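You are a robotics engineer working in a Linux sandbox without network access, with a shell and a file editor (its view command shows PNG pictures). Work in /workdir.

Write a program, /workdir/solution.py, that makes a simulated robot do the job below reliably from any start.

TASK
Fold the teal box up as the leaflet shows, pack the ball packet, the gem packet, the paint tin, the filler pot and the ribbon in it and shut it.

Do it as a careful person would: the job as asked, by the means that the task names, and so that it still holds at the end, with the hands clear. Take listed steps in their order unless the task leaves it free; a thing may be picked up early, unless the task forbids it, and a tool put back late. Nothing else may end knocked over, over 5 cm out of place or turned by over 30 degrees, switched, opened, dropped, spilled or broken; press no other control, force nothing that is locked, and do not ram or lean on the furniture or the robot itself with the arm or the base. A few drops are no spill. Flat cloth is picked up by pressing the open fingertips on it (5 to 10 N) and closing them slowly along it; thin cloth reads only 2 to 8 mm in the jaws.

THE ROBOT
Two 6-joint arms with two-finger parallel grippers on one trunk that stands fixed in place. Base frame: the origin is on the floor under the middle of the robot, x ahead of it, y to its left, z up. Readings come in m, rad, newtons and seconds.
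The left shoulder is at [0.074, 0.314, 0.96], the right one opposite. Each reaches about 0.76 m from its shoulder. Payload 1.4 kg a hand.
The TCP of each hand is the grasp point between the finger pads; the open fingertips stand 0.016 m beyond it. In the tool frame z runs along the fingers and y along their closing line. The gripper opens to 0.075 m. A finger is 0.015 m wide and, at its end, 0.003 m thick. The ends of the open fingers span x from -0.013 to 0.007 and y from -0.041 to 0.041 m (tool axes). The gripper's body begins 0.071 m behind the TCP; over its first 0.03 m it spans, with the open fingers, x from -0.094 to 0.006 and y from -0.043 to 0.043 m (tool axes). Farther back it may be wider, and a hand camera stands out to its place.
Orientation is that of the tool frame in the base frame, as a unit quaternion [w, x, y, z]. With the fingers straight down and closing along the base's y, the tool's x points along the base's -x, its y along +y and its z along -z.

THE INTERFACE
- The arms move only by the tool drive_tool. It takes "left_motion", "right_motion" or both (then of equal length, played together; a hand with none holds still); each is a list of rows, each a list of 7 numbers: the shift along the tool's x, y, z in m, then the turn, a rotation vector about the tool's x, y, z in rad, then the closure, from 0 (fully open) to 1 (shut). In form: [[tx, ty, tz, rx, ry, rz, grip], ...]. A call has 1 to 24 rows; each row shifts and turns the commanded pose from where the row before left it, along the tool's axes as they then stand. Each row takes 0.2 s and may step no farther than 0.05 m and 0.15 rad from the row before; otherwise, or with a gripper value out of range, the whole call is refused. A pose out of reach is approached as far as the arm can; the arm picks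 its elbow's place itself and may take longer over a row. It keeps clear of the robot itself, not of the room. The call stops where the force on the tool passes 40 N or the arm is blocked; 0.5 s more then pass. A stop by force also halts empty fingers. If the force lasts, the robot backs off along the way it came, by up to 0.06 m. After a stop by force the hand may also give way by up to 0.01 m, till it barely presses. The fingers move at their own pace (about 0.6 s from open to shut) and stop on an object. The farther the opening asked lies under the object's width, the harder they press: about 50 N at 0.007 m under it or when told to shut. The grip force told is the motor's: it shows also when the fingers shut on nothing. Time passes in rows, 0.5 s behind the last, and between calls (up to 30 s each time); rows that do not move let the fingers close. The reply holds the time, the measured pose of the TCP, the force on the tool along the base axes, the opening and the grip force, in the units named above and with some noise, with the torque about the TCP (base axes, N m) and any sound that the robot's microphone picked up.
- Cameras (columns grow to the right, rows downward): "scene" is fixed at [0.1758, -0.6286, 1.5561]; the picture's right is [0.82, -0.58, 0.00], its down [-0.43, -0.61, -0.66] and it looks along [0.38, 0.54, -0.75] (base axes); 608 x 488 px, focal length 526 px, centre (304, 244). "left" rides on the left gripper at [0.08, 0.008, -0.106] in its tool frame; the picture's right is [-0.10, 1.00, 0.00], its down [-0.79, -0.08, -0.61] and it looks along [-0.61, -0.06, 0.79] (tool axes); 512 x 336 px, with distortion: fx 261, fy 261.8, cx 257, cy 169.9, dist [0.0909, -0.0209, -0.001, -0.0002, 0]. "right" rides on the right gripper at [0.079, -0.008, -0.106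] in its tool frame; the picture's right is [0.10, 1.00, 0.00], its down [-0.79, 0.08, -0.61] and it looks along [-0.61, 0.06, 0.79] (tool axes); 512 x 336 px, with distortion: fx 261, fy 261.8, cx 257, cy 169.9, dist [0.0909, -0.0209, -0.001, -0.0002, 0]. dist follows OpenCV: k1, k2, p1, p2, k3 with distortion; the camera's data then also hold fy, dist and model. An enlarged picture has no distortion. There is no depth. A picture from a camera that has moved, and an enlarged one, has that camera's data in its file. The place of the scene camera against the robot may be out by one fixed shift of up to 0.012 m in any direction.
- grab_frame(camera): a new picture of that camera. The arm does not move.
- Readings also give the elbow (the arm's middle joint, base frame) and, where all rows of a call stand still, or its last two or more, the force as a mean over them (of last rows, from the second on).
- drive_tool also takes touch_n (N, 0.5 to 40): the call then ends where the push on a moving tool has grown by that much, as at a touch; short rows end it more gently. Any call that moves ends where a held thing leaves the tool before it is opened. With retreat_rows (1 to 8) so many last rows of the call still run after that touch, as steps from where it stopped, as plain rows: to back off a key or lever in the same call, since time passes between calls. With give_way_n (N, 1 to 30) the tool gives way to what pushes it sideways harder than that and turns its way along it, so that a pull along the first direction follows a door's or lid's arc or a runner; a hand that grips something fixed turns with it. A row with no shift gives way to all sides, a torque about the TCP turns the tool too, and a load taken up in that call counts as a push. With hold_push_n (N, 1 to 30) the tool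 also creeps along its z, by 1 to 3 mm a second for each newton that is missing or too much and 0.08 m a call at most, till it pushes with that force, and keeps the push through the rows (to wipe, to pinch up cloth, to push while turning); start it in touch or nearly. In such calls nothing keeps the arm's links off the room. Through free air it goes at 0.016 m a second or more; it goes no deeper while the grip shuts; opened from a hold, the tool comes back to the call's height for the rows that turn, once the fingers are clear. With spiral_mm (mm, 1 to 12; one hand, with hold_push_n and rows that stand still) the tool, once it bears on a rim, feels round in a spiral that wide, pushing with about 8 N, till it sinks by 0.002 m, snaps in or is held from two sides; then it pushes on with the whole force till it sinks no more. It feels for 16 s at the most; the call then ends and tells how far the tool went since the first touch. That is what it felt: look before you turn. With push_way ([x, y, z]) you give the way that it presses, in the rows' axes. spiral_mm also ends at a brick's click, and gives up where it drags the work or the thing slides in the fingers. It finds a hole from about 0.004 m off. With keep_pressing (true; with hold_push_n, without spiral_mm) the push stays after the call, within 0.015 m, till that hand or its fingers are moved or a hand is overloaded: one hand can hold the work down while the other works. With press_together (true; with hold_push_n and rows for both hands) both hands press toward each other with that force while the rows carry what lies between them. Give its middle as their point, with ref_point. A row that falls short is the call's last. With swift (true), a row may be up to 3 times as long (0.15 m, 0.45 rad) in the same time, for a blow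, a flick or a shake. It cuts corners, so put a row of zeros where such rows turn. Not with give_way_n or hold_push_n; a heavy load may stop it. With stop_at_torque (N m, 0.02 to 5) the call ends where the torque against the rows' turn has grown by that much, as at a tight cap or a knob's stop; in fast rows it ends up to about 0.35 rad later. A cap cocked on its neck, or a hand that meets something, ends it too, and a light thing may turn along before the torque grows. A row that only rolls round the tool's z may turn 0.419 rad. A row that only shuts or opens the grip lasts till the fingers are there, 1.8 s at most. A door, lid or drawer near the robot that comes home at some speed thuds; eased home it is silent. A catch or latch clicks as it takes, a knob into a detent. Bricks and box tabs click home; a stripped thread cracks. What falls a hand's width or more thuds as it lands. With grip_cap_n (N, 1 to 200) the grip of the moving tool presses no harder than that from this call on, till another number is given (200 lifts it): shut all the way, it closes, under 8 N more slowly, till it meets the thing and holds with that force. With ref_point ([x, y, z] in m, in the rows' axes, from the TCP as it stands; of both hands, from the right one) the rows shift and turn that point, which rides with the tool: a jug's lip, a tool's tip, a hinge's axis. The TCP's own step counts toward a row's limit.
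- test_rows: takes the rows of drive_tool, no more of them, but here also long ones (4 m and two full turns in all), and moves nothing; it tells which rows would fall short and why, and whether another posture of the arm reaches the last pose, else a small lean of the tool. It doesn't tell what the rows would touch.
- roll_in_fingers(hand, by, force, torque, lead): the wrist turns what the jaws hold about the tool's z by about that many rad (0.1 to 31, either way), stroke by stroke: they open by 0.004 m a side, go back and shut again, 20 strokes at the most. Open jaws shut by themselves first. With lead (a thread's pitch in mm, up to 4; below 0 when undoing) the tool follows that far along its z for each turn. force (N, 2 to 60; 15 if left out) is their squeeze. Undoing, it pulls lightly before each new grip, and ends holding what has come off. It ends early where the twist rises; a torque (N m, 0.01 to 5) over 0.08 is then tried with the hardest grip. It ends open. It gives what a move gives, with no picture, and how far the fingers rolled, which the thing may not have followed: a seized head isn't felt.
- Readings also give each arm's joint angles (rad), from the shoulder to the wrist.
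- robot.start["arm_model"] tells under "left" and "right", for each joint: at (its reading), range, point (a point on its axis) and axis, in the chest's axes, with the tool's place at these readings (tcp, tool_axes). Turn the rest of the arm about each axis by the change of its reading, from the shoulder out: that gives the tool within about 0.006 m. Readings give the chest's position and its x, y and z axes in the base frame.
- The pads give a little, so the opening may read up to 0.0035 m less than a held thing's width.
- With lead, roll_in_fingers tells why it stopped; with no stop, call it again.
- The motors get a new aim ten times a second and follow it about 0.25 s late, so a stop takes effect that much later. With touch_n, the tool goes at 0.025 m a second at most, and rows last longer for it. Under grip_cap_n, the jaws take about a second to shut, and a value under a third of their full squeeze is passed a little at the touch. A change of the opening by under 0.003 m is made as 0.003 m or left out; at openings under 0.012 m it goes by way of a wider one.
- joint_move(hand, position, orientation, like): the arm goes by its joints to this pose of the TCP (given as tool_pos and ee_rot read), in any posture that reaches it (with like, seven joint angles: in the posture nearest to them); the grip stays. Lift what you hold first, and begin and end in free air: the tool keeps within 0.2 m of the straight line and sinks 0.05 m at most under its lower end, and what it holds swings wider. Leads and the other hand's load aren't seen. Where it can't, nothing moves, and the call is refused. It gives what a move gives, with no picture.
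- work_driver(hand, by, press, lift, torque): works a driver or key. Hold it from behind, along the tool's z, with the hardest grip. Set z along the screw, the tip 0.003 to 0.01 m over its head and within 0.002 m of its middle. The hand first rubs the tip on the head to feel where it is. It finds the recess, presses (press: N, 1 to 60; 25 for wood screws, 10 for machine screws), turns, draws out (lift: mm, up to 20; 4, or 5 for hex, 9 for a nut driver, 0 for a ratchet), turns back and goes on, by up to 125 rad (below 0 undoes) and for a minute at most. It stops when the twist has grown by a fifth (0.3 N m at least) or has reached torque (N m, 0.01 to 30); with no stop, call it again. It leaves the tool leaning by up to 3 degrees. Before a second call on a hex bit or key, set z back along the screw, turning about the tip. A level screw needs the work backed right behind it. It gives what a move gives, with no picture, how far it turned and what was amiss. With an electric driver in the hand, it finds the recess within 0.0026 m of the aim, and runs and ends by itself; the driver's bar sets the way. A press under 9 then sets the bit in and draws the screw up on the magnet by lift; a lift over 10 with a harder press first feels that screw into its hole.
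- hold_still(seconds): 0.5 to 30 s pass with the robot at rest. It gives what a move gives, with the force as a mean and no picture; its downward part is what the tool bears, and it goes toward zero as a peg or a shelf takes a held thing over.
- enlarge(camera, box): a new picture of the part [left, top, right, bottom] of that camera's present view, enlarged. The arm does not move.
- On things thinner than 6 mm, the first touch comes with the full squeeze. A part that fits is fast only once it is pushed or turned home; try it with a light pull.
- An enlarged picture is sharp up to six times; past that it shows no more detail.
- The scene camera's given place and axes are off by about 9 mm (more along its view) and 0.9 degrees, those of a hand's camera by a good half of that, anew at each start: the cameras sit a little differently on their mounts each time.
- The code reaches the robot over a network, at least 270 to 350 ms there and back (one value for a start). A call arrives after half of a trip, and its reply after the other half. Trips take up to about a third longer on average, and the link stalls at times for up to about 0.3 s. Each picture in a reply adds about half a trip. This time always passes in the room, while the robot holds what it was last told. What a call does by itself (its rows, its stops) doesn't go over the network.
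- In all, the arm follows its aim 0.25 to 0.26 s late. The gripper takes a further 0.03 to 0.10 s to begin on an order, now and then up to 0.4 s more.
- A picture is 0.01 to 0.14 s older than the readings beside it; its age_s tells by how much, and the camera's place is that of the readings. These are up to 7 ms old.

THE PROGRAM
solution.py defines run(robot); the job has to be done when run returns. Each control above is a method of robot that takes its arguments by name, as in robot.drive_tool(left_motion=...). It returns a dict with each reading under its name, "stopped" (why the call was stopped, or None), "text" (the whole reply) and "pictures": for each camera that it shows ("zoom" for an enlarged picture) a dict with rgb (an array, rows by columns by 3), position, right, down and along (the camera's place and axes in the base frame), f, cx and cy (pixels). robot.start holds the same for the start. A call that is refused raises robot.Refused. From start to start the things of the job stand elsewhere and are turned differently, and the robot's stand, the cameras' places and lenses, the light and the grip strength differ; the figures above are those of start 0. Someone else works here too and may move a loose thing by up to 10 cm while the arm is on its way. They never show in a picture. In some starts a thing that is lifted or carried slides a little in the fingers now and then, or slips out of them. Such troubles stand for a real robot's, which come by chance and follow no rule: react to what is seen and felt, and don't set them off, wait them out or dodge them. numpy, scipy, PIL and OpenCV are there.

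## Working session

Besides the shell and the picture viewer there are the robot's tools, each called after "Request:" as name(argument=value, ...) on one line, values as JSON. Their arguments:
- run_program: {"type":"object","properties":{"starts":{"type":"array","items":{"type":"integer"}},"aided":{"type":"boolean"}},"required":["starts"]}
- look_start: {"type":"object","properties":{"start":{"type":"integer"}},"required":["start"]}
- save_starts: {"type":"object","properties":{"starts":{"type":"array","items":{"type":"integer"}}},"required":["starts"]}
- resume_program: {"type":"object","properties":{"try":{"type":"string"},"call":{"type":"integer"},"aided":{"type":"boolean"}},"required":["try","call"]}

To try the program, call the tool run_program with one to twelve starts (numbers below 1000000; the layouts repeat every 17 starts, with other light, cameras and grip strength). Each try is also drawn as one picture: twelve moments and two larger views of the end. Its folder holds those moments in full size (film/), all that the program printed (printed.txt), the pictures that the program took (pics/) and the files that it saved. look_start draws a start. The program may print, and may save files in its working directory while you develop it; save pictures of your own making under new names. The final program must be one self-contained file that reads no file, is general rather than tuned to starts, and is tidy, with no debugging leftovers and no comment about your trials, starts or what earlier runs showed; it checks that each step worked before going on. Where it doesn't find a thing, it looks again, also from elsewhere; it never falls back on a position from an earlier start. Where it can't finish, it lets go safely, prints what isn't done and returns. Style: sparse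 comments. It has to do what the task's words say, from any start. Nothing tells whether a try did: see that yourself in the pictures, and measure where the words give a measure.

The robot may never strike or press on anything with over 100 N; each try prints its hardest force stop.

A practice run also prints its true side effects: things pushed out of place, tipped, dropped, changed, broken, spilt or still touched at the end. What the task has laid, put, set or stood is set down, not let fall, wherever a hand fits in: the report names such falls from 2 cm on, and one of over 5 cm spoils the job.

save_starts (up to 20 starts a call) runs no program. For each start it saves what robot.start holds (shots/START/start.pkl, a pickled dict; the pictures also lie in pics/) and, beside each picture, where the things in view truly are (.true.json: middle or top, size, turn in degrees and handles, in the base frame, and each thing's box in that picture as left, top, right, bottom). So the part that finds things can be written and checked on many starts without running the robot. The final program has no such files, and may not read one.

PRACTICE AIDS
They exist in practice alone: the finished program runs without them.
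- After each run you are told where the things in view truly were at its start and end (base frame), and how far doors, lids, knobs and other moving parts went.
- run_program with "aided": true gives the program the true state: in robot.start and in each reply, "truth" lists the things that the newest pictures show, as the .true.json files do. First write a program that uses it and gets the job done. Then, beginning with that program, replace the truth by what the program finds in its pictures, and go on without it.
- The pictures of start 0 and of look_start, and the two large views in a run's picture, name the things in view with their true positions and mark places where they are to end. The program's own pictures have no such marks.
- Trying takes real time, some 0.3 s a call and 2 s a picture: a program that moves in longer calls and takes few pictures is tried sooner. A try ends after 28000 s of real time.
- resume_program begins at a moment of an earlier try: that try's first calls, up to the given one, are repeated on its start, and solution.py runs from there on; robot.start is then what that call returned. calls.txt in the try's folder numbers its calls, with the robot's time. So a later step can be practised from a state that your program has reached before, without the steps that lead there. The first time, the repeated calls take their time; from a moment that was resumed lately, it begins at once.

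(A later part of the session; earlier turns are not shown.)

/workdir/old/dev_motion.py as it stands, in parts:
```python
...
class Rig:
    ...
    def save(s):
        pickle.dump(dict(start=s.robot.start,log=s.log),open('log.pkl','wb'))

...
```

View /workdir/runs/099_start175/film.png

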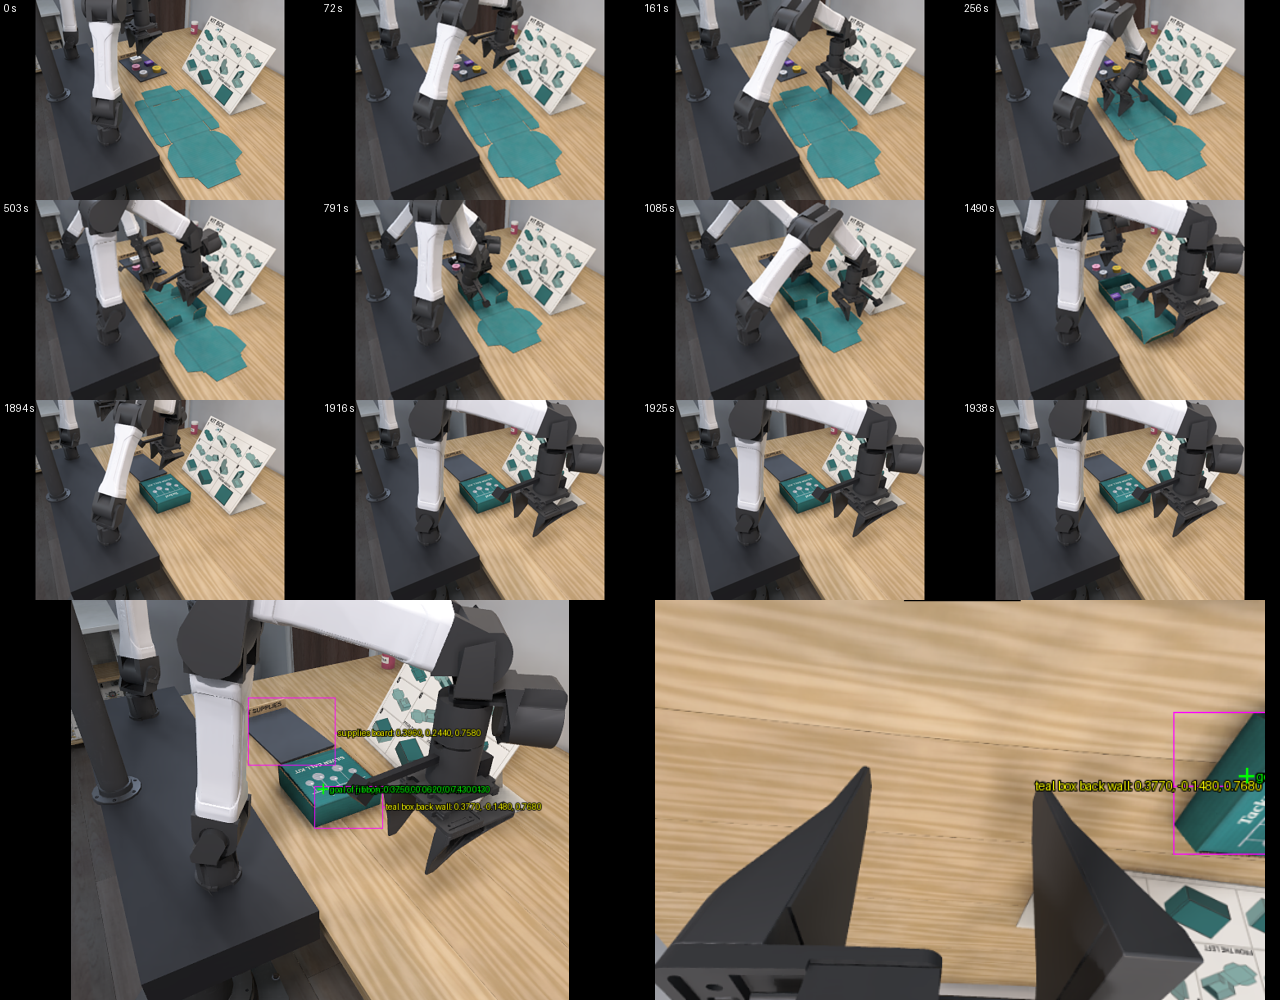

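```bash
cd /workdir && ls -la runs/099_start1*/ | head -80; awk '$1>=730' runs/099_start175/calls.txt | awk '{printf "%s:%s:%s ", $1,$2,substr($4,1,1)} END {print ""}'
```

```text
runs/099_start175/:
total 1416
drwxr-xr-x   2 agent agent    4096 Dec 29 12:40 .
drwxr-xr-x 287 agent agent   12288 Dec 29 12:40 ..
-rw-r--r--   1 agent agent   20860 Jan  1  1970 calls.txt
-rw-r--r--   1 agent agent 1294259 Jan  1  1970 film.png
-rw-r--r--   1 agent agent     549 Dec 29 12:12 printed.txt
-rw-r--r--   1 agent agent  108170 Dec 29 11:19 solution.py

runs/099_start176/:
total 1492
drwxr-xr-x   2 agent agent    4096 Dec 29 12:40 .
drwxr-xr-x 287 agent agent   12288 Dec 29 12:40 ..
-rw-r--r--   1 agent agent   20003 Jan  1  1970 calls.txt
-rw-r--r--   1 agent agent 1372960 Jan  1  1970 film.png
-rw-r--r--   1 agent agent      89 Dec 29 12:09 printed.txt
-rw-r--r--   1 agent agent  108170 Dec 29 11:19 solution.py

runs/099_start177/:
total 1520
drwxr-xr-x   2 agent agent    4096 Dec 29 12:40 .
drwxr-xr-x 287 agent agent   12288 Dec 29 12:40 ..
-rw-r--r--   1 agent agent   18745 Jan  1  1970 calls.txt
-rw-r--r--   1 agent agent 1401378 Jan  1  1970 film.png
-rw-r--r--   1 agent agent      36 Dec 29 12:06 printed.txt
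-rw-r--r--   1 agent agent  108170 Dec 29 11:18 solution.py

runs/099_start178/:
total 1548
drwxr-xr-x   2 agent agent    4096 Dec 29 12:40 .
drwxr-xr-x 287 agent agent   12288 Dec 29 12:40 ..
-rw-r--r--   1 agent agent   23092 Jan  1  1970 calls.txt
-rw-r--r--   1 agent agent 1428797 Jan  1  1970 film.png
-rw-r--r--   1 agent agent      89 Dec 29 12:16 printed.txt
-rw-r--r--   1 agent agent  108170 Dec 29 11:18 solution.py

runs/099_start179/:
total 1540
drwxr-xr-x   2 agent agent    4096 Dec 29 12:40 .
drwxr-xr-x 287 agent agent   12288 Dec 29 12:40 ..
-rw-r--r--   1 agent agent   18928 Jan  1  1970 calls.txt
-rw-r--r--   1 agent agent 1424086 Jan  1  1970 film.png
-rw-r--r--   1 agent agent      36 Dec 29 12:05 printed.txt
-rw-r--r--   1 agent agent  108170 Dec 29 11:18 solution.py

runs/099_start180/:
total 1524
drwxr-xr-x   2 agent agent    4096 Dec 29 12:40 .
drwxr-xr-x 287 agent agent   12288 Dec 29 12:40 ..
-rw-r--r--   1 agent agent   22899 Jan  1  1970 calls.txt
-rw-r--r--   1 agent agent 1402006 Jan  1  1970 film.png
-rw-r--r--   1 agent agent     392 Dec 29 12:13 printed.txt
-rw-r--r--   1 agent agent  108170 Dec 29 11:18 solution.py

runs/099_start181/:
total 1576
drwxr-xr-x   2 agent agent    4096 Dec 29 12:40 .
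drwxr-xr-x 287 agent agent   12288 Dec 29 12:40 ..
-rw-r--r--   1 agent agent   19394 Jan  1  1970 calls.txt
-rw-r--r--   1 agent agent 1458274 Jan  1  1970 film.png
-rw-r--r--   1 agent agent      36 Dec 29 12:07 printed.txt
-rw-r--r--   1 agent agent  108170 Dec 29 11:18 solution.py

runs/099_start182/:
total 1564
drwxr-xr-x   2 agent agent    4096 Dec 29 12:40 .
drwxr-xr-x 287 agent agent   12288 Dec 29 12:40 ..
-rw-r--r--   1 agent agent   21373 Jan  1  1970 calls.txt
-rw-r--r--   1 agent agent 1442674 Jan  1  1970 film.png
-rw-r--r--   1 agent agent     191 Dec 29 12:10 printed.txt
-rw-r--r--   1 agent agent  108170 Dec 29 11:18 solution.py

runs/099_start183/:
total 1504
drwxr-xr-x   2 agent agent    4096 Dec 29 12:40 .
drwxr-xr-x 287 agent agent   12288 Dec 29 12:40 ..
-rw-r--r--   1 agent agent   18988 Jan  1  1970 calls.txt
-rw-r--r--   1 agent agent 1385934 Jan  1  1970 film.png
-rw-r--r--   1 agent agent      89 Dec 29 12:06 printed.txt
-rw-r--r--   1 agent agent  108170 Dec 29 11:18 solution.py
730:1612.2:d 731:1615.3:d 732:1616.8:h 733:1618.3:d 734:1620.2:d 735:1627.0:d 736:1631.6:d 737:1632.0:g 738:1635.8:d 739:1637.6:d 740:1638.8:d 741:1639.8:d 742:1641.6:d 743:1643.0:d 744:1644.1:d 745:1645.9:d 746:1647.6:d 747:1648.9:d 748:1653.9:d 749:1654.3:g 750:1655.1:g 751:1660.0:d 752:1660.4:g 753:1661.2:g 754:1665.7:d 755:1666.1:g 756:1667.0:g 757:1669.9:d 758:1670.3:g 759:1671.1:g 760:1674.3:d 761:1674.9:g 762:1675.8:g 763:1678.8:d 764:1679.2:g 765:1679.9:g 766:1686.1:d 767:1689.2:d 768:1689.8:g 769:1691.5:d 770:1692.6:d 771:1694.2:d 772:1695.3:d 773:1696.8:d 774:1698.3:d 775:1704.1:d 776:1707.6:d 777:1708.1:g 778:1709.2:g 779:1715.6:d 780:1721.3:d 781:1722.8:d 782:1723.3:g 783:1724.9:d 784:1726.2:d 785:1728.0:d 786:1729.7:d 787:1734.5:d 788:1741.5:h 789:1745.5:d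 790:1747.2:d 791:1748.7:d 792:1749.1:g 793:1755.8:d 794:1761.5:d 795:1763.2:d 796:1763.5:g 797:1769.7:d 798:1772.0:d 799:1772.4:g 800:1774.6:d 801:1775.7:d 802:1781.5:d 803:1784.5:d 804:1785.6:d 805:1786.7:d 806:1788.5:d 807:1789.6:d 808:1790.7:d 809:1792.1:d 810:1793.2:d 811:1794.3:d 812:1795.6:d 813:1796.8:d 814:1798.0:d 815:1799.2:d 816:1800.4:d 817:1801.5:d 818:1802.8:d 819:1803.8:d 820:1805.0:d 821:1806.5:d 822:1807.6:d 823:1808.7:d 824:1810.0:d 825:1811.2:d 826:1812.3:d 827:1813.8:d 828:1814.8:d 829:1816.1:d 830:1817.8:d 831:1818.9:d 832:1820.1:d 833:1821.8:d 834:1822.9:d 835:1824.7:d 836:1825.8:d 837:1827.0:d 838:1828.5:d 839:1829.5:d 840:1830.7:d 841:1832.0:d 842:1833.2:d 843:1834.3:d 844:1835.6:d 845:1836.8:d 846:1838.0:d 847:1839.4:d 848:1840.6:d 849:1841.8:d 850:1843.1:d 851:1844.3:d 852:1845.5:d 853:1847.0:d 854:1848.3:d 855:1849.4:d 856:1850.9:d 857:1852.3:d 858:1853.7:d 859:1854.8:d 860:1855.9:d 861:1857.0:d 862:1858.2:d 863:1859.3:d 864:1860.4:d 865:1876.4:h 866:1879.7:d 867:1881.3:d 868:1882.6:d 869:1888.5:d 870:1891.3:d 871:1891.8:g 872:1894.1:g 873:1897.0:d 874:1902.7:d 875:1907.7:d 876:1908.9:d 877:1909.4:g 878:1911.8:g 879:1914.6:d 880:1915.7:d 881:1916.2:g 882:1918.5:g 883:1921.3:d 884:1922.5:d 885:1923.0:g 886:1925.2:g 887:1928.0:d 888:1929.2:d 889:1929.6:g 890:1931.7:g 891:1934.7:d 892:1935.8:d 893:1937.0:d 894:1938.2:d 
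```

```bash
cd /workdir && python3 - <<'EOF'
from PIL import Image, ImageDraw
ims=[]
for s in range(175,185):
    im=Image.open(f'runs/099_start{s}/film.png').convert('RGB')
    ims.append((s,im))
for k,part in enumerate((ims[:4],ims[4:7],ims[7:])):
    W=Image.new('RGB',(1280,400*len(part)))
    for i,(s,im) in enumerate(part):
        c=im.crop((0,600,1280,1000)); ImageDraw.Draw(c).text((5,5),str(s),fill=(255,255,0)); W.paste(c,(0,400*i))
    W.save(f'pics/ends099_{k}.png')
EOF
cat src/e_watch.py
```

```text
class Ground:
    """Where the table is free, by the votes of several views."""

    CELL = 0.005
    XS, YS = np.arange(0.15, 0.75, CELL), np.arange(-0.7, 0.4, CELL)

    def __init__(self, views):
        points = np.stack(np.broadcast_arrays(self.XS[:, None], self.YS, TABLE), -1)
        red, _, blue = np.moveaxis([view.rgb for view in views], -1, 0)
        warmth = (red - blue).clip(0) / np.sqrt(red + 10)
        flat = (warmth > 0.55 * np.percentile(warmth, 96)) | (np.array([view.teal for view in views]) > 0.15)
        past_fingers = cv2.erode(np.float32(np.sum(flat, 0) > 1), np.ones((7, 7)))
        seen = free = 0
        for view, mask in zip(views, flat):
            uv = view.project(points)
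            steep = (view.eye[2] - TABLE) / np.linalg.norm(points - view.eye, axis=-1)
            vote = steep ** 8 * view.holds(uv) * sample(past_fingers, uv)
            seen, free = seen + vote, free + vote * sample(np.float32(mask), uv)
        self.blocked = cv2.medianBlur(np.float32(free < 0.55 * seen), 3)
        off_table = self.blocked[:, (self.YS > -0.45) & (self.YS < -0.08)].mean(1) > 0.25
        self.edge = self.XS[off_table & (self.XS < 0.42)].max(initial=0.15) + self.CELL / 2
        self.blocked[self.XS < self.edge + 0.015] = 0

    def spot(self, ideal, support, parts):
        """The spot nearest to the ideal one that is support behind the table's edge and has these rectangles free."""
        def cost(spot):
            x, y = self.XS - spot[0], self.YS - spot[1]
            hits = sum(self.blocked[(x > x0) & (x < x1)][:, (y > y0) & (y < y1)].sum() for x0, x1, y0, y1 in parts)
            overhang = max(0, self.edge + support - spot[0])
            return 0.01 * hits + 30 * overhang + np.hypot(2 * (spot[0] - ideal[0]), spot[1] - ideal[1])

        shifts = itertools.product(np.arange(-0.04, 0.061, self.CELL), np.arange(-0.2, 0.001, self.CELL))
        return (*min((np.add(ideal, shift) for shift in shifts), key=cost), 0.0)


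class Watch(Rig):
    """Keeps track of the box."""

    PARKS = {"left": (0.29, 0.48, 0.96), "right": (0.29, -0.48, 0.96)}
    # fingertips (x; y from the box's middle; height), the camera's side, and where the fingers point
    STUDIES = {
        "right": [(0.34, -0.02, 0.19, 180, 0.1, 0), (0.40, 0.03, 0.16, 250, 0, 0.2), (0.33, 0.08, 0.15, 215, 0.2, 0.4),
                  (0.45, 0.04, 0.13, 170, 0.45, 0), (0.40, 0.04, 0.11, 125, 0, -0.1), (0.38, -0.12, 0.17, 95, 0.1, -0.2),
                  (0.32, -0.13, 0.11, 150, -0.2, -0.2), (0.44, -0.18, 0.12, 190, 0.3, -0.3),
                  (0.36, -0.22, 0.12, 230, -0.3, 0), (0.44, -0.16, 0.15, 275, 0.3, 0.1),
                  (0.35, -0.05, 0.11, 265, -0.35, 0.1), (0.32, -0.06, 0.12, 185, 0, 0.5)],
        "left": [(0.40, 0.24, 0.19, 90, 0.1, -0.35), (0.33, 0.16, 0.16, 130, 0.1, -0.1), (0.45, 0.20, 0.13, 60, 0, -0.3),
                 (0.42, 0.12, 0.12, 175, 0.3, -0.5), (0.32, 0.10, 0.13, 200, 0, -0.2), (0.34, 0.02, 0.15, 160, 0.3, -0.4),
                 (0.40, 0.06, 0.12, 100, 0.35, -0.3), (0.36, 0.24, 0.12, 105, -0.25, -0.1), (0.31, 0.17, 0.11, 170, -0.2, 0),
                 (0.44, 0.28, 0.13, 70, -0.1, -0.6)],
    }

    def __init__(self, robot):
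        super().__init__(robot)
        self.box = Box(lying(0.43, -0.25, 0))
        # the range of each crease that has moved unseen, and other states that the box may have sprung to
        self.unsure, self.rivals = {}, []
        self.ground = self.scene_pose = self.home = None

    def scene(self):
        view = View(self.robot.grab_frame(camera="scene")["pictures"]["scene"])
        view.pose = view.read if self.scene_pose is None else self.scene_pose
        return view

    def clear_height(self):
        """A height that clears the box, wherever its unsure creases stand."""
        ranges = itertools.product(*(np.linspace(low, high, 4) for low, high in self.unsure.values()))
        boxes = [self.box.folded(dict(zip(self.unsure, angles))) for angles in ranges]
        top = max(apply(T, corners)[:, 2].max() for box in boxes for T, corners in zip(box.frames.values(), HULLS))
        return max(TABLE + 0.085, top + (0.02 if self.unsure else 0.035))

    def go(self, hand, pose, width=None, over=None):
        self.travel(hand, pose, width, over or self.clear_height())

    def park(self, hand, over=None):
        pose = tool(-Z, -X, np.array(self.PARKS[hand.name]))
        if gap(pose, hand.want)[0] > 0.01:
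            self.go(hand, pose, OPENING, over)

    def levelled(self):
        return self.box.moved(lying(*self.box.spot))

    def look(self, hand):
        """Takes the box's state from this hand's camera, if the picture settles it."""
        view = self.view(hand)
        states = [({}, self.unsure), *self.rivals]
        tried = [(find_box(self.levelled().folded(fold), view, unsure), unsure) for fold, unsure in states]
        enough = max(fit.merit for fit, _ in tried) - 20
        fits = [fit for fit, unsure in tried if fit.good and fit.merit > enough and all(map(fit.shows, unsure))]
        if fits:
            self.box, self.unsure, self.rivals = max(fits, key=lambda fit: fit.merit).box, {}, []
        return bool(fits)

    def glance(self):
        """Takes the box's rough place from the scene camera."""
        play = LYING * [1, 1, 8, 1, 1, 1]
        fit = find_box(self.levelled(), self.scene(), self.unsure, play, 0.25, 0.8)
        if fit.count > 60 and fit.share > 0.5:
            self.box = self.box.moved(lying(*fit.box.spot))

    def search(self, hand):
        """Looks at the box from several sides until it is seen."""
        for _ in range(2):
            crease = next(reversed(self.unsure), "base")
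            middle = apply(self.box.frames[crease], np.r_[PANELS[crease][3].mean(0), 0])
            middle = np.r_[(2 * middle[:2] + self.box.pose[:2, 3]) / 3, self.clear_height() + 0.04]
            steeper = 1.6 * max(0, middle[2] - TABLE - 0.15)
            for lean, distance in ((0.15 - steeper, 0.07), (0.4 - steeper, 0.14), (0.6 - steeper, 0.08)):
                poses = [tool(-Z - lean * side, side, middle + distance * side)
                         for side in map(heading, np.arange(8) * np.pi / 4)]
                poses = [T for T in poses if hand.ease(T) > 0.03 and T[0, 3] < self.box.spot[0] + 0.08]
                for pose in sorted(poses, key=lambda T: gap(T, hand.want)[1]):
                    self.go(hand, pose, 0)
                    if self.look(hand):
                        return
            self.unsure = {name: (min(low, -4), high) for name, (low, high) in self.unsure.items()}
            self.glance()
        raise Trouble("the box can't be made out")

    def see(self, hand):
        if not self.look(hand):
            self.search(hand)

    def lies_at(self, spot, leeway):
        shift, turn = gap(self.box.pose, lying(*spot))
        return shift < leeway and turn < 6 * leeway

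    def hover(self, hand, pose, width, over=None):
        """Goes to a pose that is a function of the box, and makes sure from there that the box is where it was."""
        for _ in range(5):
            if self.home and not self.lies_at(self.home, 0.03):
                raise Trouble("the box has been moved")
            aimed = pose()
            self.go(hand, aimed, width, over)
            if not self.look(hand):
                before = None if self.unsure else self.box.pose
                self.search(hand)
                if before is not None and gap(before, self.box.pose)[0] < 0.005:
                    self.go(hand, pose(), width, over)
                    return
            elif gap(aimed, pose())[0] < 0.015:
                return
        raise Trouble("the box doesn't stay in its place")

    def study(self, hand, leeway):
        """Learns the arm's errors from many views of the box; leeway is how well its place is known."""
        views, sightings, spot = [], [], self.box.spot
        for x, y, z, cam, *lean in self.STUDIES[hand.name]:
            point = np.array([x, spot[1] + y, TABLE + z])
            out = unit((point - hand.chain.point[0]) * [1, 1, 0])
            poses = [tool([*lean, -1] + 0.12 * k * out, heading(cam * RAD), point - 0.025 * k * out) for k in range(4)]
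            pose = hand.easiest(poses, lambda pose: [pose], 0.03)
            if hand.ease(pose) < 0.03:
                continue
            self.go(hand, pose, OPENING)
            views.append(self.view(hand))
            fit = find_box(self.box, views[-1], None, LOOSE, reaches=(40, 30, 20, 12, 8, 5, 3, 2, 2))
            if fit.good and fit.count > 75:
                sightings.append((views[-1], fit))
                if len(sightings) in (1, 4):
                    self.box = self.box.moved(lying(*hand.calibrate(sightings, spot, leeway)[0]))
        if len(sightings) < 6:
            raise Trouble("too few views show the box")
        spot, misses = hand.calibrate(sightings, spot, leeway)
        self.box = self.box.moved(lying(*spot))
        if np.sort(misses)[-2] > 0.008:
            hand.errors = hand.PRIOR.copy()
            hand.yield_to_stop()
            raise Trouble("the views of the box disagree")
        for view in views:
            view.pose = hand.camera(view)
        return views

    def survey(self):
        self.park(self.left)
        self.glance()
        views = self.study(self.right, 0.03)
        for x, y, lean in ((0.37, 0.04, 0), (0.48, 0, 0.25), (0.47, -0.15, 0.2), (0.36, -0.3, -0.2)):
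            self.go(self.right, tool([lean, 0, -1], -X, np.array([x, y, TABLE + 0.19])))
            views.append(self.view(self.right))
        self.ground = Ground(views)
        view = self.scene()
        fit = find_box(self.box, view, None, LOOSE * [0.4, 0.4, 0.4, 0.1, 0.1, 0.1])
        if fit.good:
            self.scene_pose = self.box.pose @ inv(fit.box.pose) @ view.pose
```

View /workdir/pics/ends099_0.png

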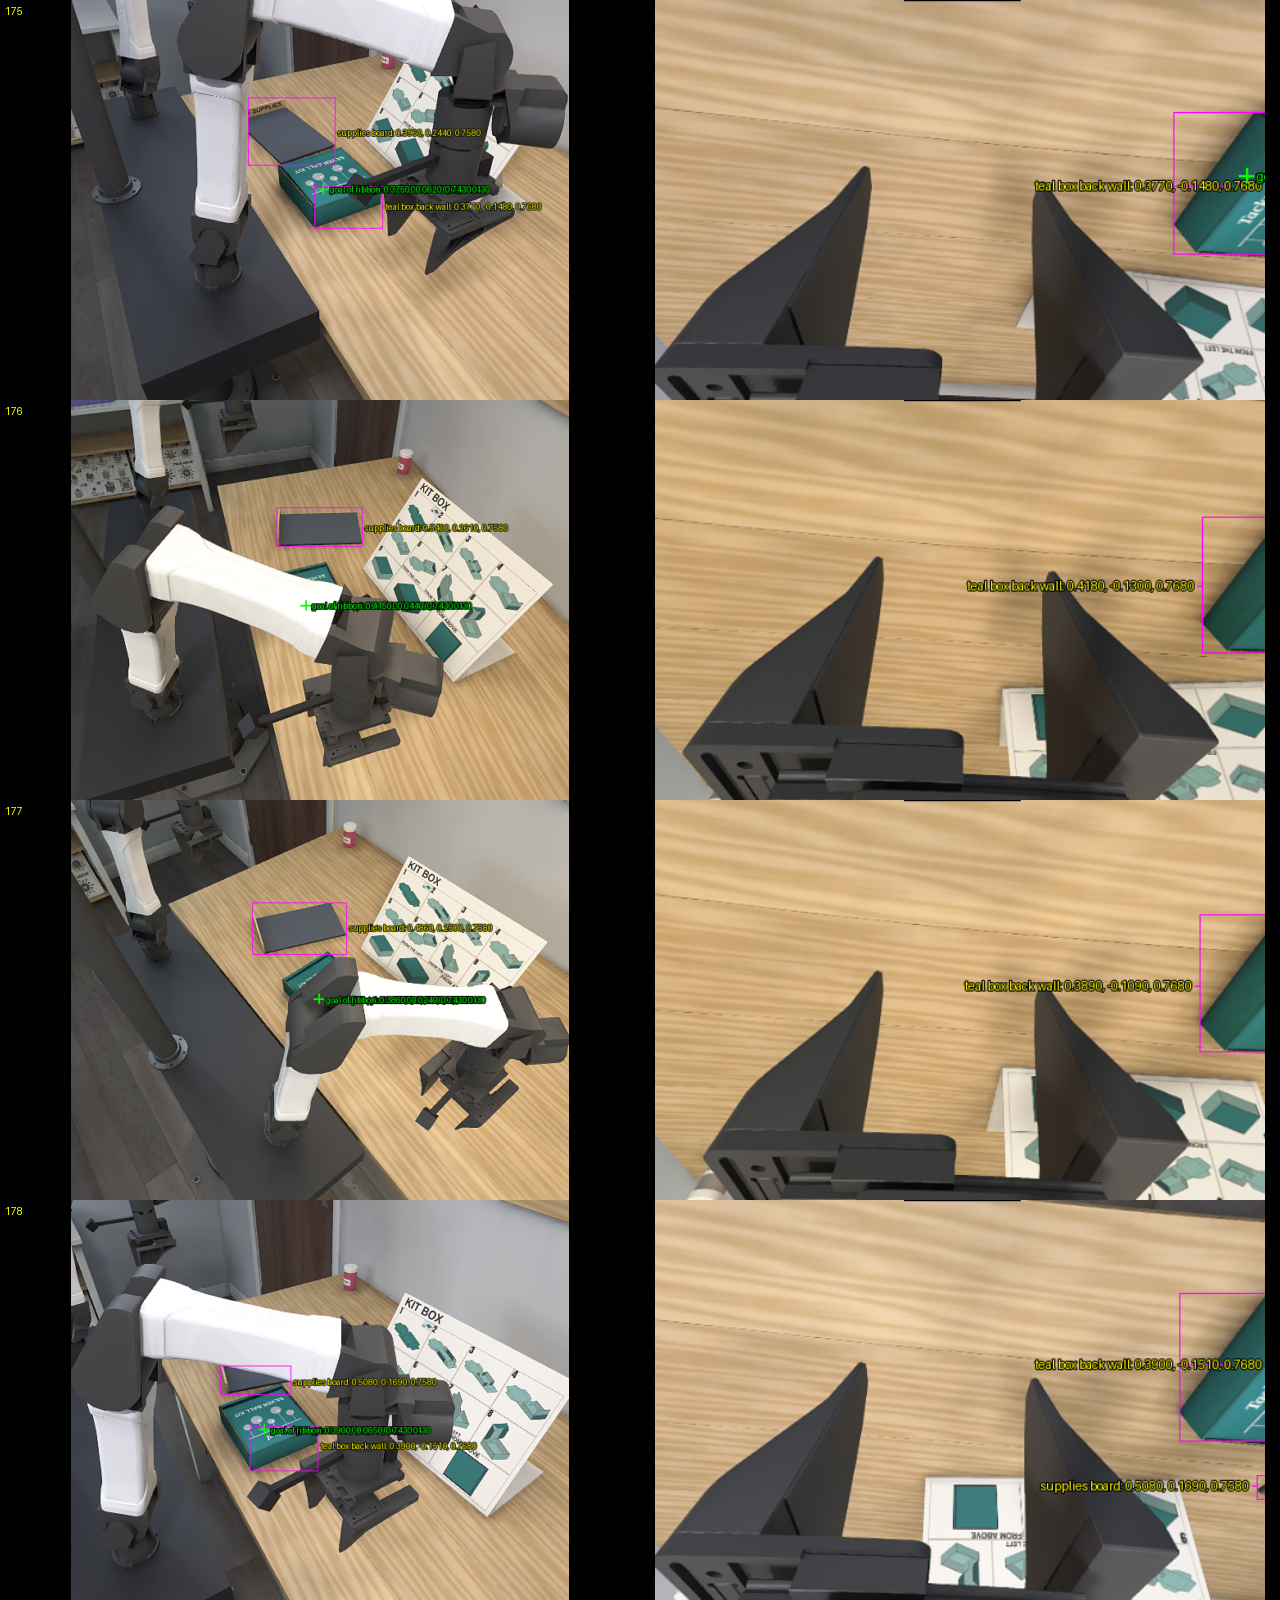

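View /workdir/pics/ends099_1.png

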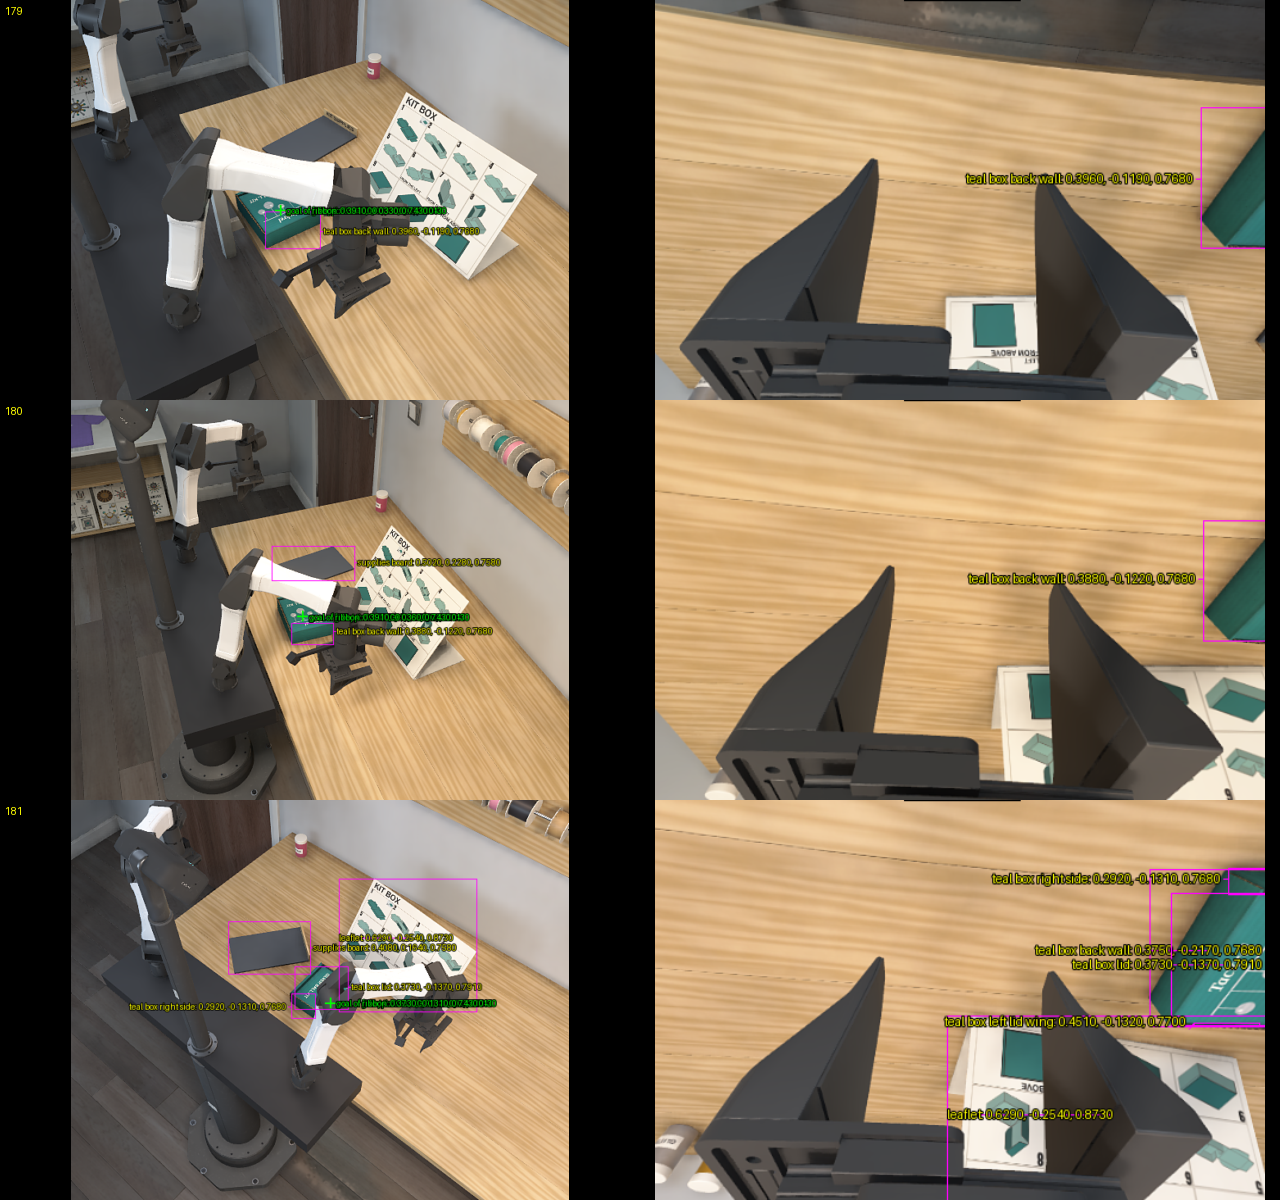

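View /workdir/pics/ends099_2.png

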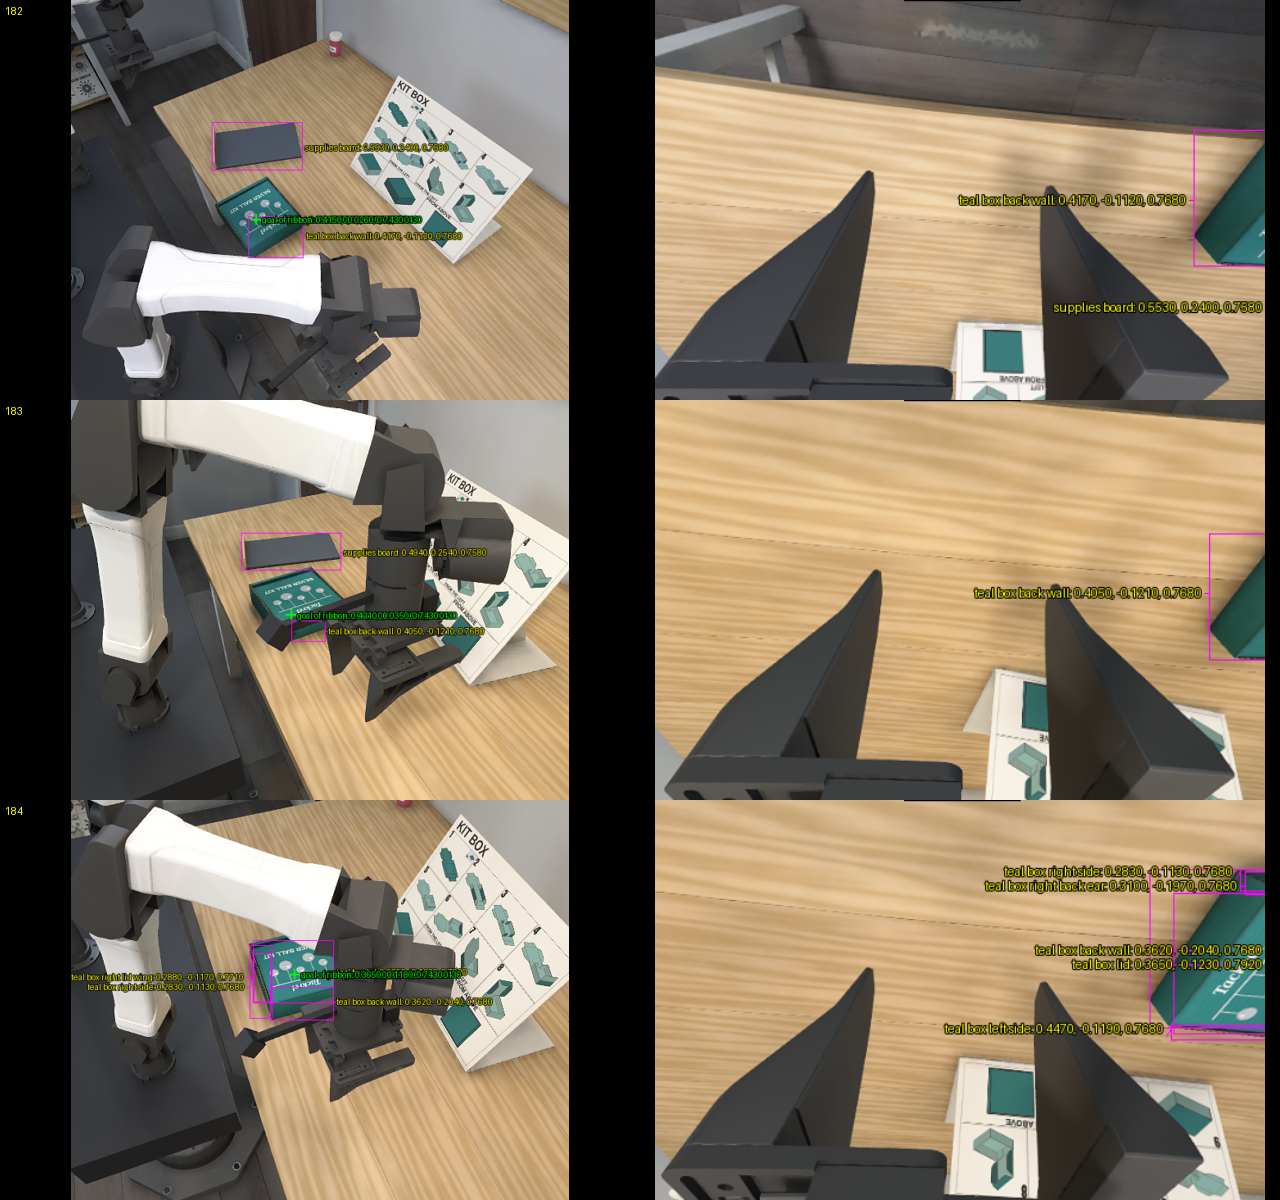

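```bash
cd /workdir && cat src/d_arm.py | sed -n 1,260p; ls shots | head -30 | tr '\n' ' '
```

```text
OPENING = 0.075
TIP = np.array([-0.003, 0, 0.016])
NO_FORCE = np.zeros(3)


class Trouble(Exception):
    pass


def tool(z, cam, point, at=TIP):
    """The pose with the fingers along z, the camera towards cam and the tool's point at on this point."""
    R = aim(z, cam)
    return frame(R, point - R @ at)


def raised(pose, height):
    return frame(None, Z * height) @ pose


def backed(pose, distance):
    return pose @ frame(None, -Z * distance)


def hand_hull(width):
    """Points on the fingers, the gripper's body and the camera, with the jaws this wide."""
    fingers = [(x, side * (500 * width + y), 16 - d) for d in range(0, 72, 7) for x in np.linspace(-13 - 0.93 * d, 7, 5)
               for y in (0, 3 + 0.325 * d) for side in (-1, 1)]
    body = itertools.product(np.linspace(-94, 6, 6), (-43, 0, 43), [-71])
    camera = itertools.product((60, 97), (-20, 20), (-93, -118))
    return np.array([*fingers, *body, *camera]) / 1000


class Hand:
    """One arm: what it was told, where it is meant to be, and how its readings differ from the truth."""

    # joint offsets, base shift, camera shift and turn, give of the big and the small joints under weight
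    PRIOR = np.r_[0, -0.03, np.zeros(13), 0.1 * RAD, 0.7 * RAD]
    SPREAD = np.r_[0.02, 0.04, 0.04, 0.08, 0.04, 0.03, [0.015] * 3, 0.004, 0.004, 0.007, [0.007] * 3, 0.04 * RAD, 0.3 * RAD]
    SOFTNESS = 1 / np.repeat([80, 10], 3)
    FLEX = np.repeat([0.06, 0.42], 3) * RAD
    # balls that stand for the hand
    BALLS = np.array([(0, 0, 0, 24), (-12, 0, -35, 17), (-50, 0, -50, 17), (-12, 35, -85, 15), (-12, -35, -85, 15),
                      (-75, 35, -85, 15), (-75, -35, -85, 15), (-44, 0, -125, 32), (80, 0, -106, 15)]) / 1000

    def __init__(self, start, name):
        self.name = name
        self.chain = Chain(start, name)
        self.mount = inv(read_pose(start, name)) @ View(start["pictures"][name]).read
        self.errors = self.PRIOR.copy()
        self.width, self.at, self.cap = OPENING, TIP, 200
        self.note(start)
        self.yield_to_stop()
        self.adrift = False

    def note(self, reply):
        self.read = read_pose(reply, self.name)
        self.opening, self.squeeze = reply[self.name + "_gripper_width"], reply[self.name + "_gripper_force"]

    def yield_to_stop(self):
        self.told, self.force, self.trim, self.adrift = self.read, NO_FORCE, np.zeros(6), True
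        self.want = self.true(self.chain.solve(self.read)[0])

    def bend(self, q, errors):
        return errors[:6] - np.repeat(errors[15:], 3) * self.chain.weights(q)

    def true(self, q, errors=None):
        errors = self.errors if errors is None else errors
        return frame(None, errors[6:9]) @ self.chain.forward(q + self.bend(q, errors))

    def joints(self, pose):
        """What the motors read when the hand truly has this pose."""
        q = self.chain.solve(frame(None, -self.errors[6:9]) @ pose)[0]
        return q - self.bend(q - self.bend(q, self.errors), self.errors)

    def lens(self, errors):
        return self.mount @ frame(rot(errors[12:15]), errors[9:12])

    def camera(self, view, errors=None):
        errors = self.errors if errors is None else errors
        q = self.chain.solve(view.read @ inv(self.mount))[0]
        return self.true(q, errors) @ self.lens(errors)

    def order(self, pose, force=NO_FORCE, at=TIP):
        """The joint angles to command so that the soft arm has this pose and pushes with this force."""
        q = self.joints(pose)
        if not force.any():
            return q
        lead = self.chain.torques(q, at, force) * (self.SOFTNESS + self.FLEX)
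        shift, turn = gap(self.chain.forward(q), self.chain.forward(q + lead))
        return q + lead / max(1, shift / 0.082, turn / 0.26)

    @property
    def pose(self):
        q = self.chain.solve(self.read)[0]
        return self.true(q - self.FLEX * self.chain.torques(q, self.at, self.force))

    def ease(self, pose, force=NO_FORCE, at=TIP):
        """How far this pose keeps from the joints' ends, the table, the trunk and the other arm; below 0 it can't be had."""
        height = (apply(pose, self.BALLS[3:, :3])[:, 2] - self.BALLS[3:, 3]).min() - TABLE - 0.01
        return min(3 * height,
                   *(self.room(self.order(pose, f, at)) for f in ((force, NO_FORCE) if force.any() else (force,))))

    def lifted(self, pose, height):
        """The pose raised, and drawn in as far as the arm's length asks for."""
        pose = raised(pose, max(0, height))
        inward = frame(None, 0.005 * unit((self.chain.point[0] - pose[:3, 3]) * [1, 1, 0]))
        for _ in range(30):
            if self.joints(pose)[2] > self.chain.range[2, 0] + 0.04:
                break
            pose = inward @ pose
        return pose

    def above(self, q, height):
        """The joint angles changed so that neither fingertip hangs under this height."""
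        pose = self.true(q)
        lack = height - apply(pose, TIP)[2] + abs(pose[2, 1]) * self.width / 2
        return self.joints(self.lifted(pose, lack)) if lack > 0 else q

    def balls(self, pose):
        elbow, knuckle, wrist = self.chain.solve(pose)[1]
        centres = np.vstack([apply(pose, self.BALLS[:, :3]), wrist, knuckle, (elbow + 3 * knuckle) / 4])
        return np.c_[centres, np.r_[self.BALLS[:, 3], 0.05, 0.04, 0.05]]

    def room(self, q):
        balls = self.balls(self.chain.forward(q))
        plate = np.hypot(np.maximum(balls[:, 0] - 0.175, 0), np.maximum(np.abs(balls[:, 2] - 0.858) - 0.038, 0))
        other = (np.linalg.norm(balls[:, None, :3] - self.others[:, :3], axis=2) - self.others[:, 3]).min(1)
        room = (np.minimum(plate, other) - balls[:, 3]).min()
        return min((q - self.chain.range[:, 0]).min(), (self.chain.range[:, 1] - q).min(), 3 * room)

    def easiest(self, options, poses, enough=0.07):
        """The first option whose poses are all had with ease, else the one that comes nearest to that."""
        best, most = None, -np.inf
        for option in options:
            ease = min(self.ease(*p) if isinstance(p, tuple) else self.ease(p) for p in poses(option))
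            if ease > most:
                best, most = option, ease
            if ease > enough:
                break
        return best

    def calibrate(self, sightings, spot, leeway):
        """Fits the errors to views of the box at rest; gives the box's spot and each view's misfit in m."""
        seen = [(view, inv(view.pose) @ fit.box.pose, fit.covariance[:6, :6]) for view, fit in sightings]
        seen = [(view, T, np.linalg.inv(np.linalg.cholesky(4 * C + np.diag(np.repeat([0.0005, 0.002], 3) ** 2))))
                for view, T, C in seen]
        prior, spread = np.r_[self.PRIOR, spot], np.r_[self.SPREAD, leeway, leeway, 5 * leeway]

        def misses(p):
            box = lying(*p[-3:])
            poses = [self.camera(view, p[:-3]) @ T for view, T, _ in seen]
            return [np.r_[T[:3, 3] - box[:3, 3], rotvec(T[:3, :3] @ box[:3, :3].T)] for T in poses]

        def residuals(p):
            return np.concatenate([W @ miss for miss, (_, _, W) in zip(misses(p), seen)] + [(p - prior) / spread])

        p = least_squares(residuals, np.r_[self.errors, spot], loss="soft_l1", f_scale=2, x_scale=spread, ftol=1e-3).x
        self.errors = p[:-3]
        self.want = self.true(self.chain.solve(self.told)[0])
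        return p[-3:], np.linalg.norm(np.array(misses(p))[:, :3], axis=1)


class Rig:
    """Moves the hands by true poses."""

    def __init__(self, robot):
        self.robot = robot
        self.left, self.right = self.hands = [Hand(robot.start, name) for name in ("left", "right")]
        self.clicks = 0
        self.note(robot.start)

    def note(self, reply):
        for hand in self.hands:
            hand.note(reply)
        for hand, other in (self.hands, self.hands[::-1]):
            hand.others = other.balls(other.read)
        self.clicks += sum(line.count("click") for line in reply.get("text", "").split("\n") if line.startswith("heard"))
        return reply

    def wait(self, seconds):
        self.note(self.robot.hold_still(seconds=seconds))

    def view(self, hand):
        view = View(self.robot.grab_frame(camera=hand.name)["pictures"][hand.name])
        hull = hand_hull(hand.opening + 0.001)
        fingers, body = hull[hull[:, 2] > -0.06], hull[hull[:, 2] == -0.071]
        parts = fingers[fingers[:, 1] > 0], fingers[fingers[:, 1] < 0], np.r_[body, body - 0.035 * Z]
        view.pose = hand.lens(hand.errors)
        view.hide(parts)
        view.pose = hand.camera(view)
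        return view

    def play(self, hand, steps, cap=200):
        """Drives through joint angles and openings. A card's edge that slips off a finger is no reason to stop."""
        for _ in range(50):
            rows, reached, told = [], [], hand.told
            for index, (q, width) in enumerate(steps):
                pose = hand.chain.forward(np.clip(q, *(hand.chain.range + [0.005, -0.005]).T))
                shift, turn = gap(told, pose)
                count = int(max(shift / 0.048, turn / 0.145)) + 1
                for way in [blend(told, pose, (i + 1) / count) for i in range(count)]:
                    step, told = inv(told) @ way, way
                    rows.append([*step[:3, 3].tolist(), *rotvec(step[:3, :3]).tolist(),
                                 float(np.clip(1 - width / OPENING, 0, 1))])
                    reached.append((index, way))
            reply = self.note(self.robot.drive_tool(**{hand.name + "_motion": rows[:24]}, grip_cap_n=min(cap, hand.cap)))
            stop = reply["stopped"]
            short = re.search(r"row (\d+): ([^;]*); short by (\S+) m and ([\d.]+) rad", reply["text"])
            if stop:
                self.recover(hand, stop)
                steps = steps[reached[int(re.search(r"row (\d+)", stop)[1]) - 1][0]:]
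            elif short:
                if float(short[3]) > 0.008 or float(short[4]) > 0.15:
                    hand.yield_to_stop()
                    raise Trouble(short[2])
                hand.told, hand.adrift = hand.read, True
                steps = steps[reached[int(short[1]) - 1][0] + 1:]
                if not steps:
                    return
            elif len(rows) > 24:
                hand.told, steps = reached[23][1], steps[reached[24][0]:]
            else:
                hand.told = told
                return
        raise Trouble("the arm keeps being stopped")

    def recover(self, hand, stop):
        """A stop takes the push off both hands; one that was holding the work takes it up again."""
        other = self.left if hand is self.right else self.right
        for each in self.hands:
            each.told, each.adrift = each.read, True
        if other.name + " hand" in stop:
            other.yield_to_stop()
        elif other.force.any():
            self.move(other, other.want, force=other.force, at=other.at)
        if "left the tool" not in stop:
            hand.yield_to_stop()
            raise Trouble(stop)

    def move(self, hand, poses, width=None, force=NO_FORCE, at=TIP, speed=0.15, turn=0.7, settle=0, cap=200):
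        """Goes straight from pose to pose; settle is how often the arm's lag is then made up for."""
        poses = poses if isinstance(poses, list) else [poses]
        widths = width if isinstance(width, list) else [hand.width if width is None else width] * len(poses)
        steps = []
        for pose, hand.width in zip(poses, widths):
            shift, angle = gap(hand.want, pose)
            count = int(max(5 * shift / speed, 5 * angle / turn, np.linalg.norm(force - hand.force) / 4)) + 1
            for s in np.arange(1, count + 1) / count:
                q = hand.order(hand.lifted(blend(hand.want, pose, s), 0), (1 - s) * hand.force + s * force, at)
                steps.append((q + hand.trim, hand.width))
            hand.want, hand.force, hand.at = pose, force, at
        self.play(hand, steps, cap)
        goal = hand.lifted(hand.want, 0)
        for _ in range(settle):
            if np.linalg.norm(apply(hand.pose, at) - apply(goal, at)) < 0.001:
                break
            hand.trim = np.clip(hand.trim + 0.8 * (hand.joints(goal) - hand.joints(hand.pose)), -0.03, 0.03)
            self.play(hand, [(hand.order(goal, force, at) + hand.trim, hand.width)], cap)
0 1 10 11 12 13 14 15 16 2 3 4 5 6 7 8 9 
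```

Request:
save_starts(starts=[175])

```text
shots/175: start.pkl, pics/000_scene.true.json, pics/000_right.true.json, pics/000_left.true.json
```

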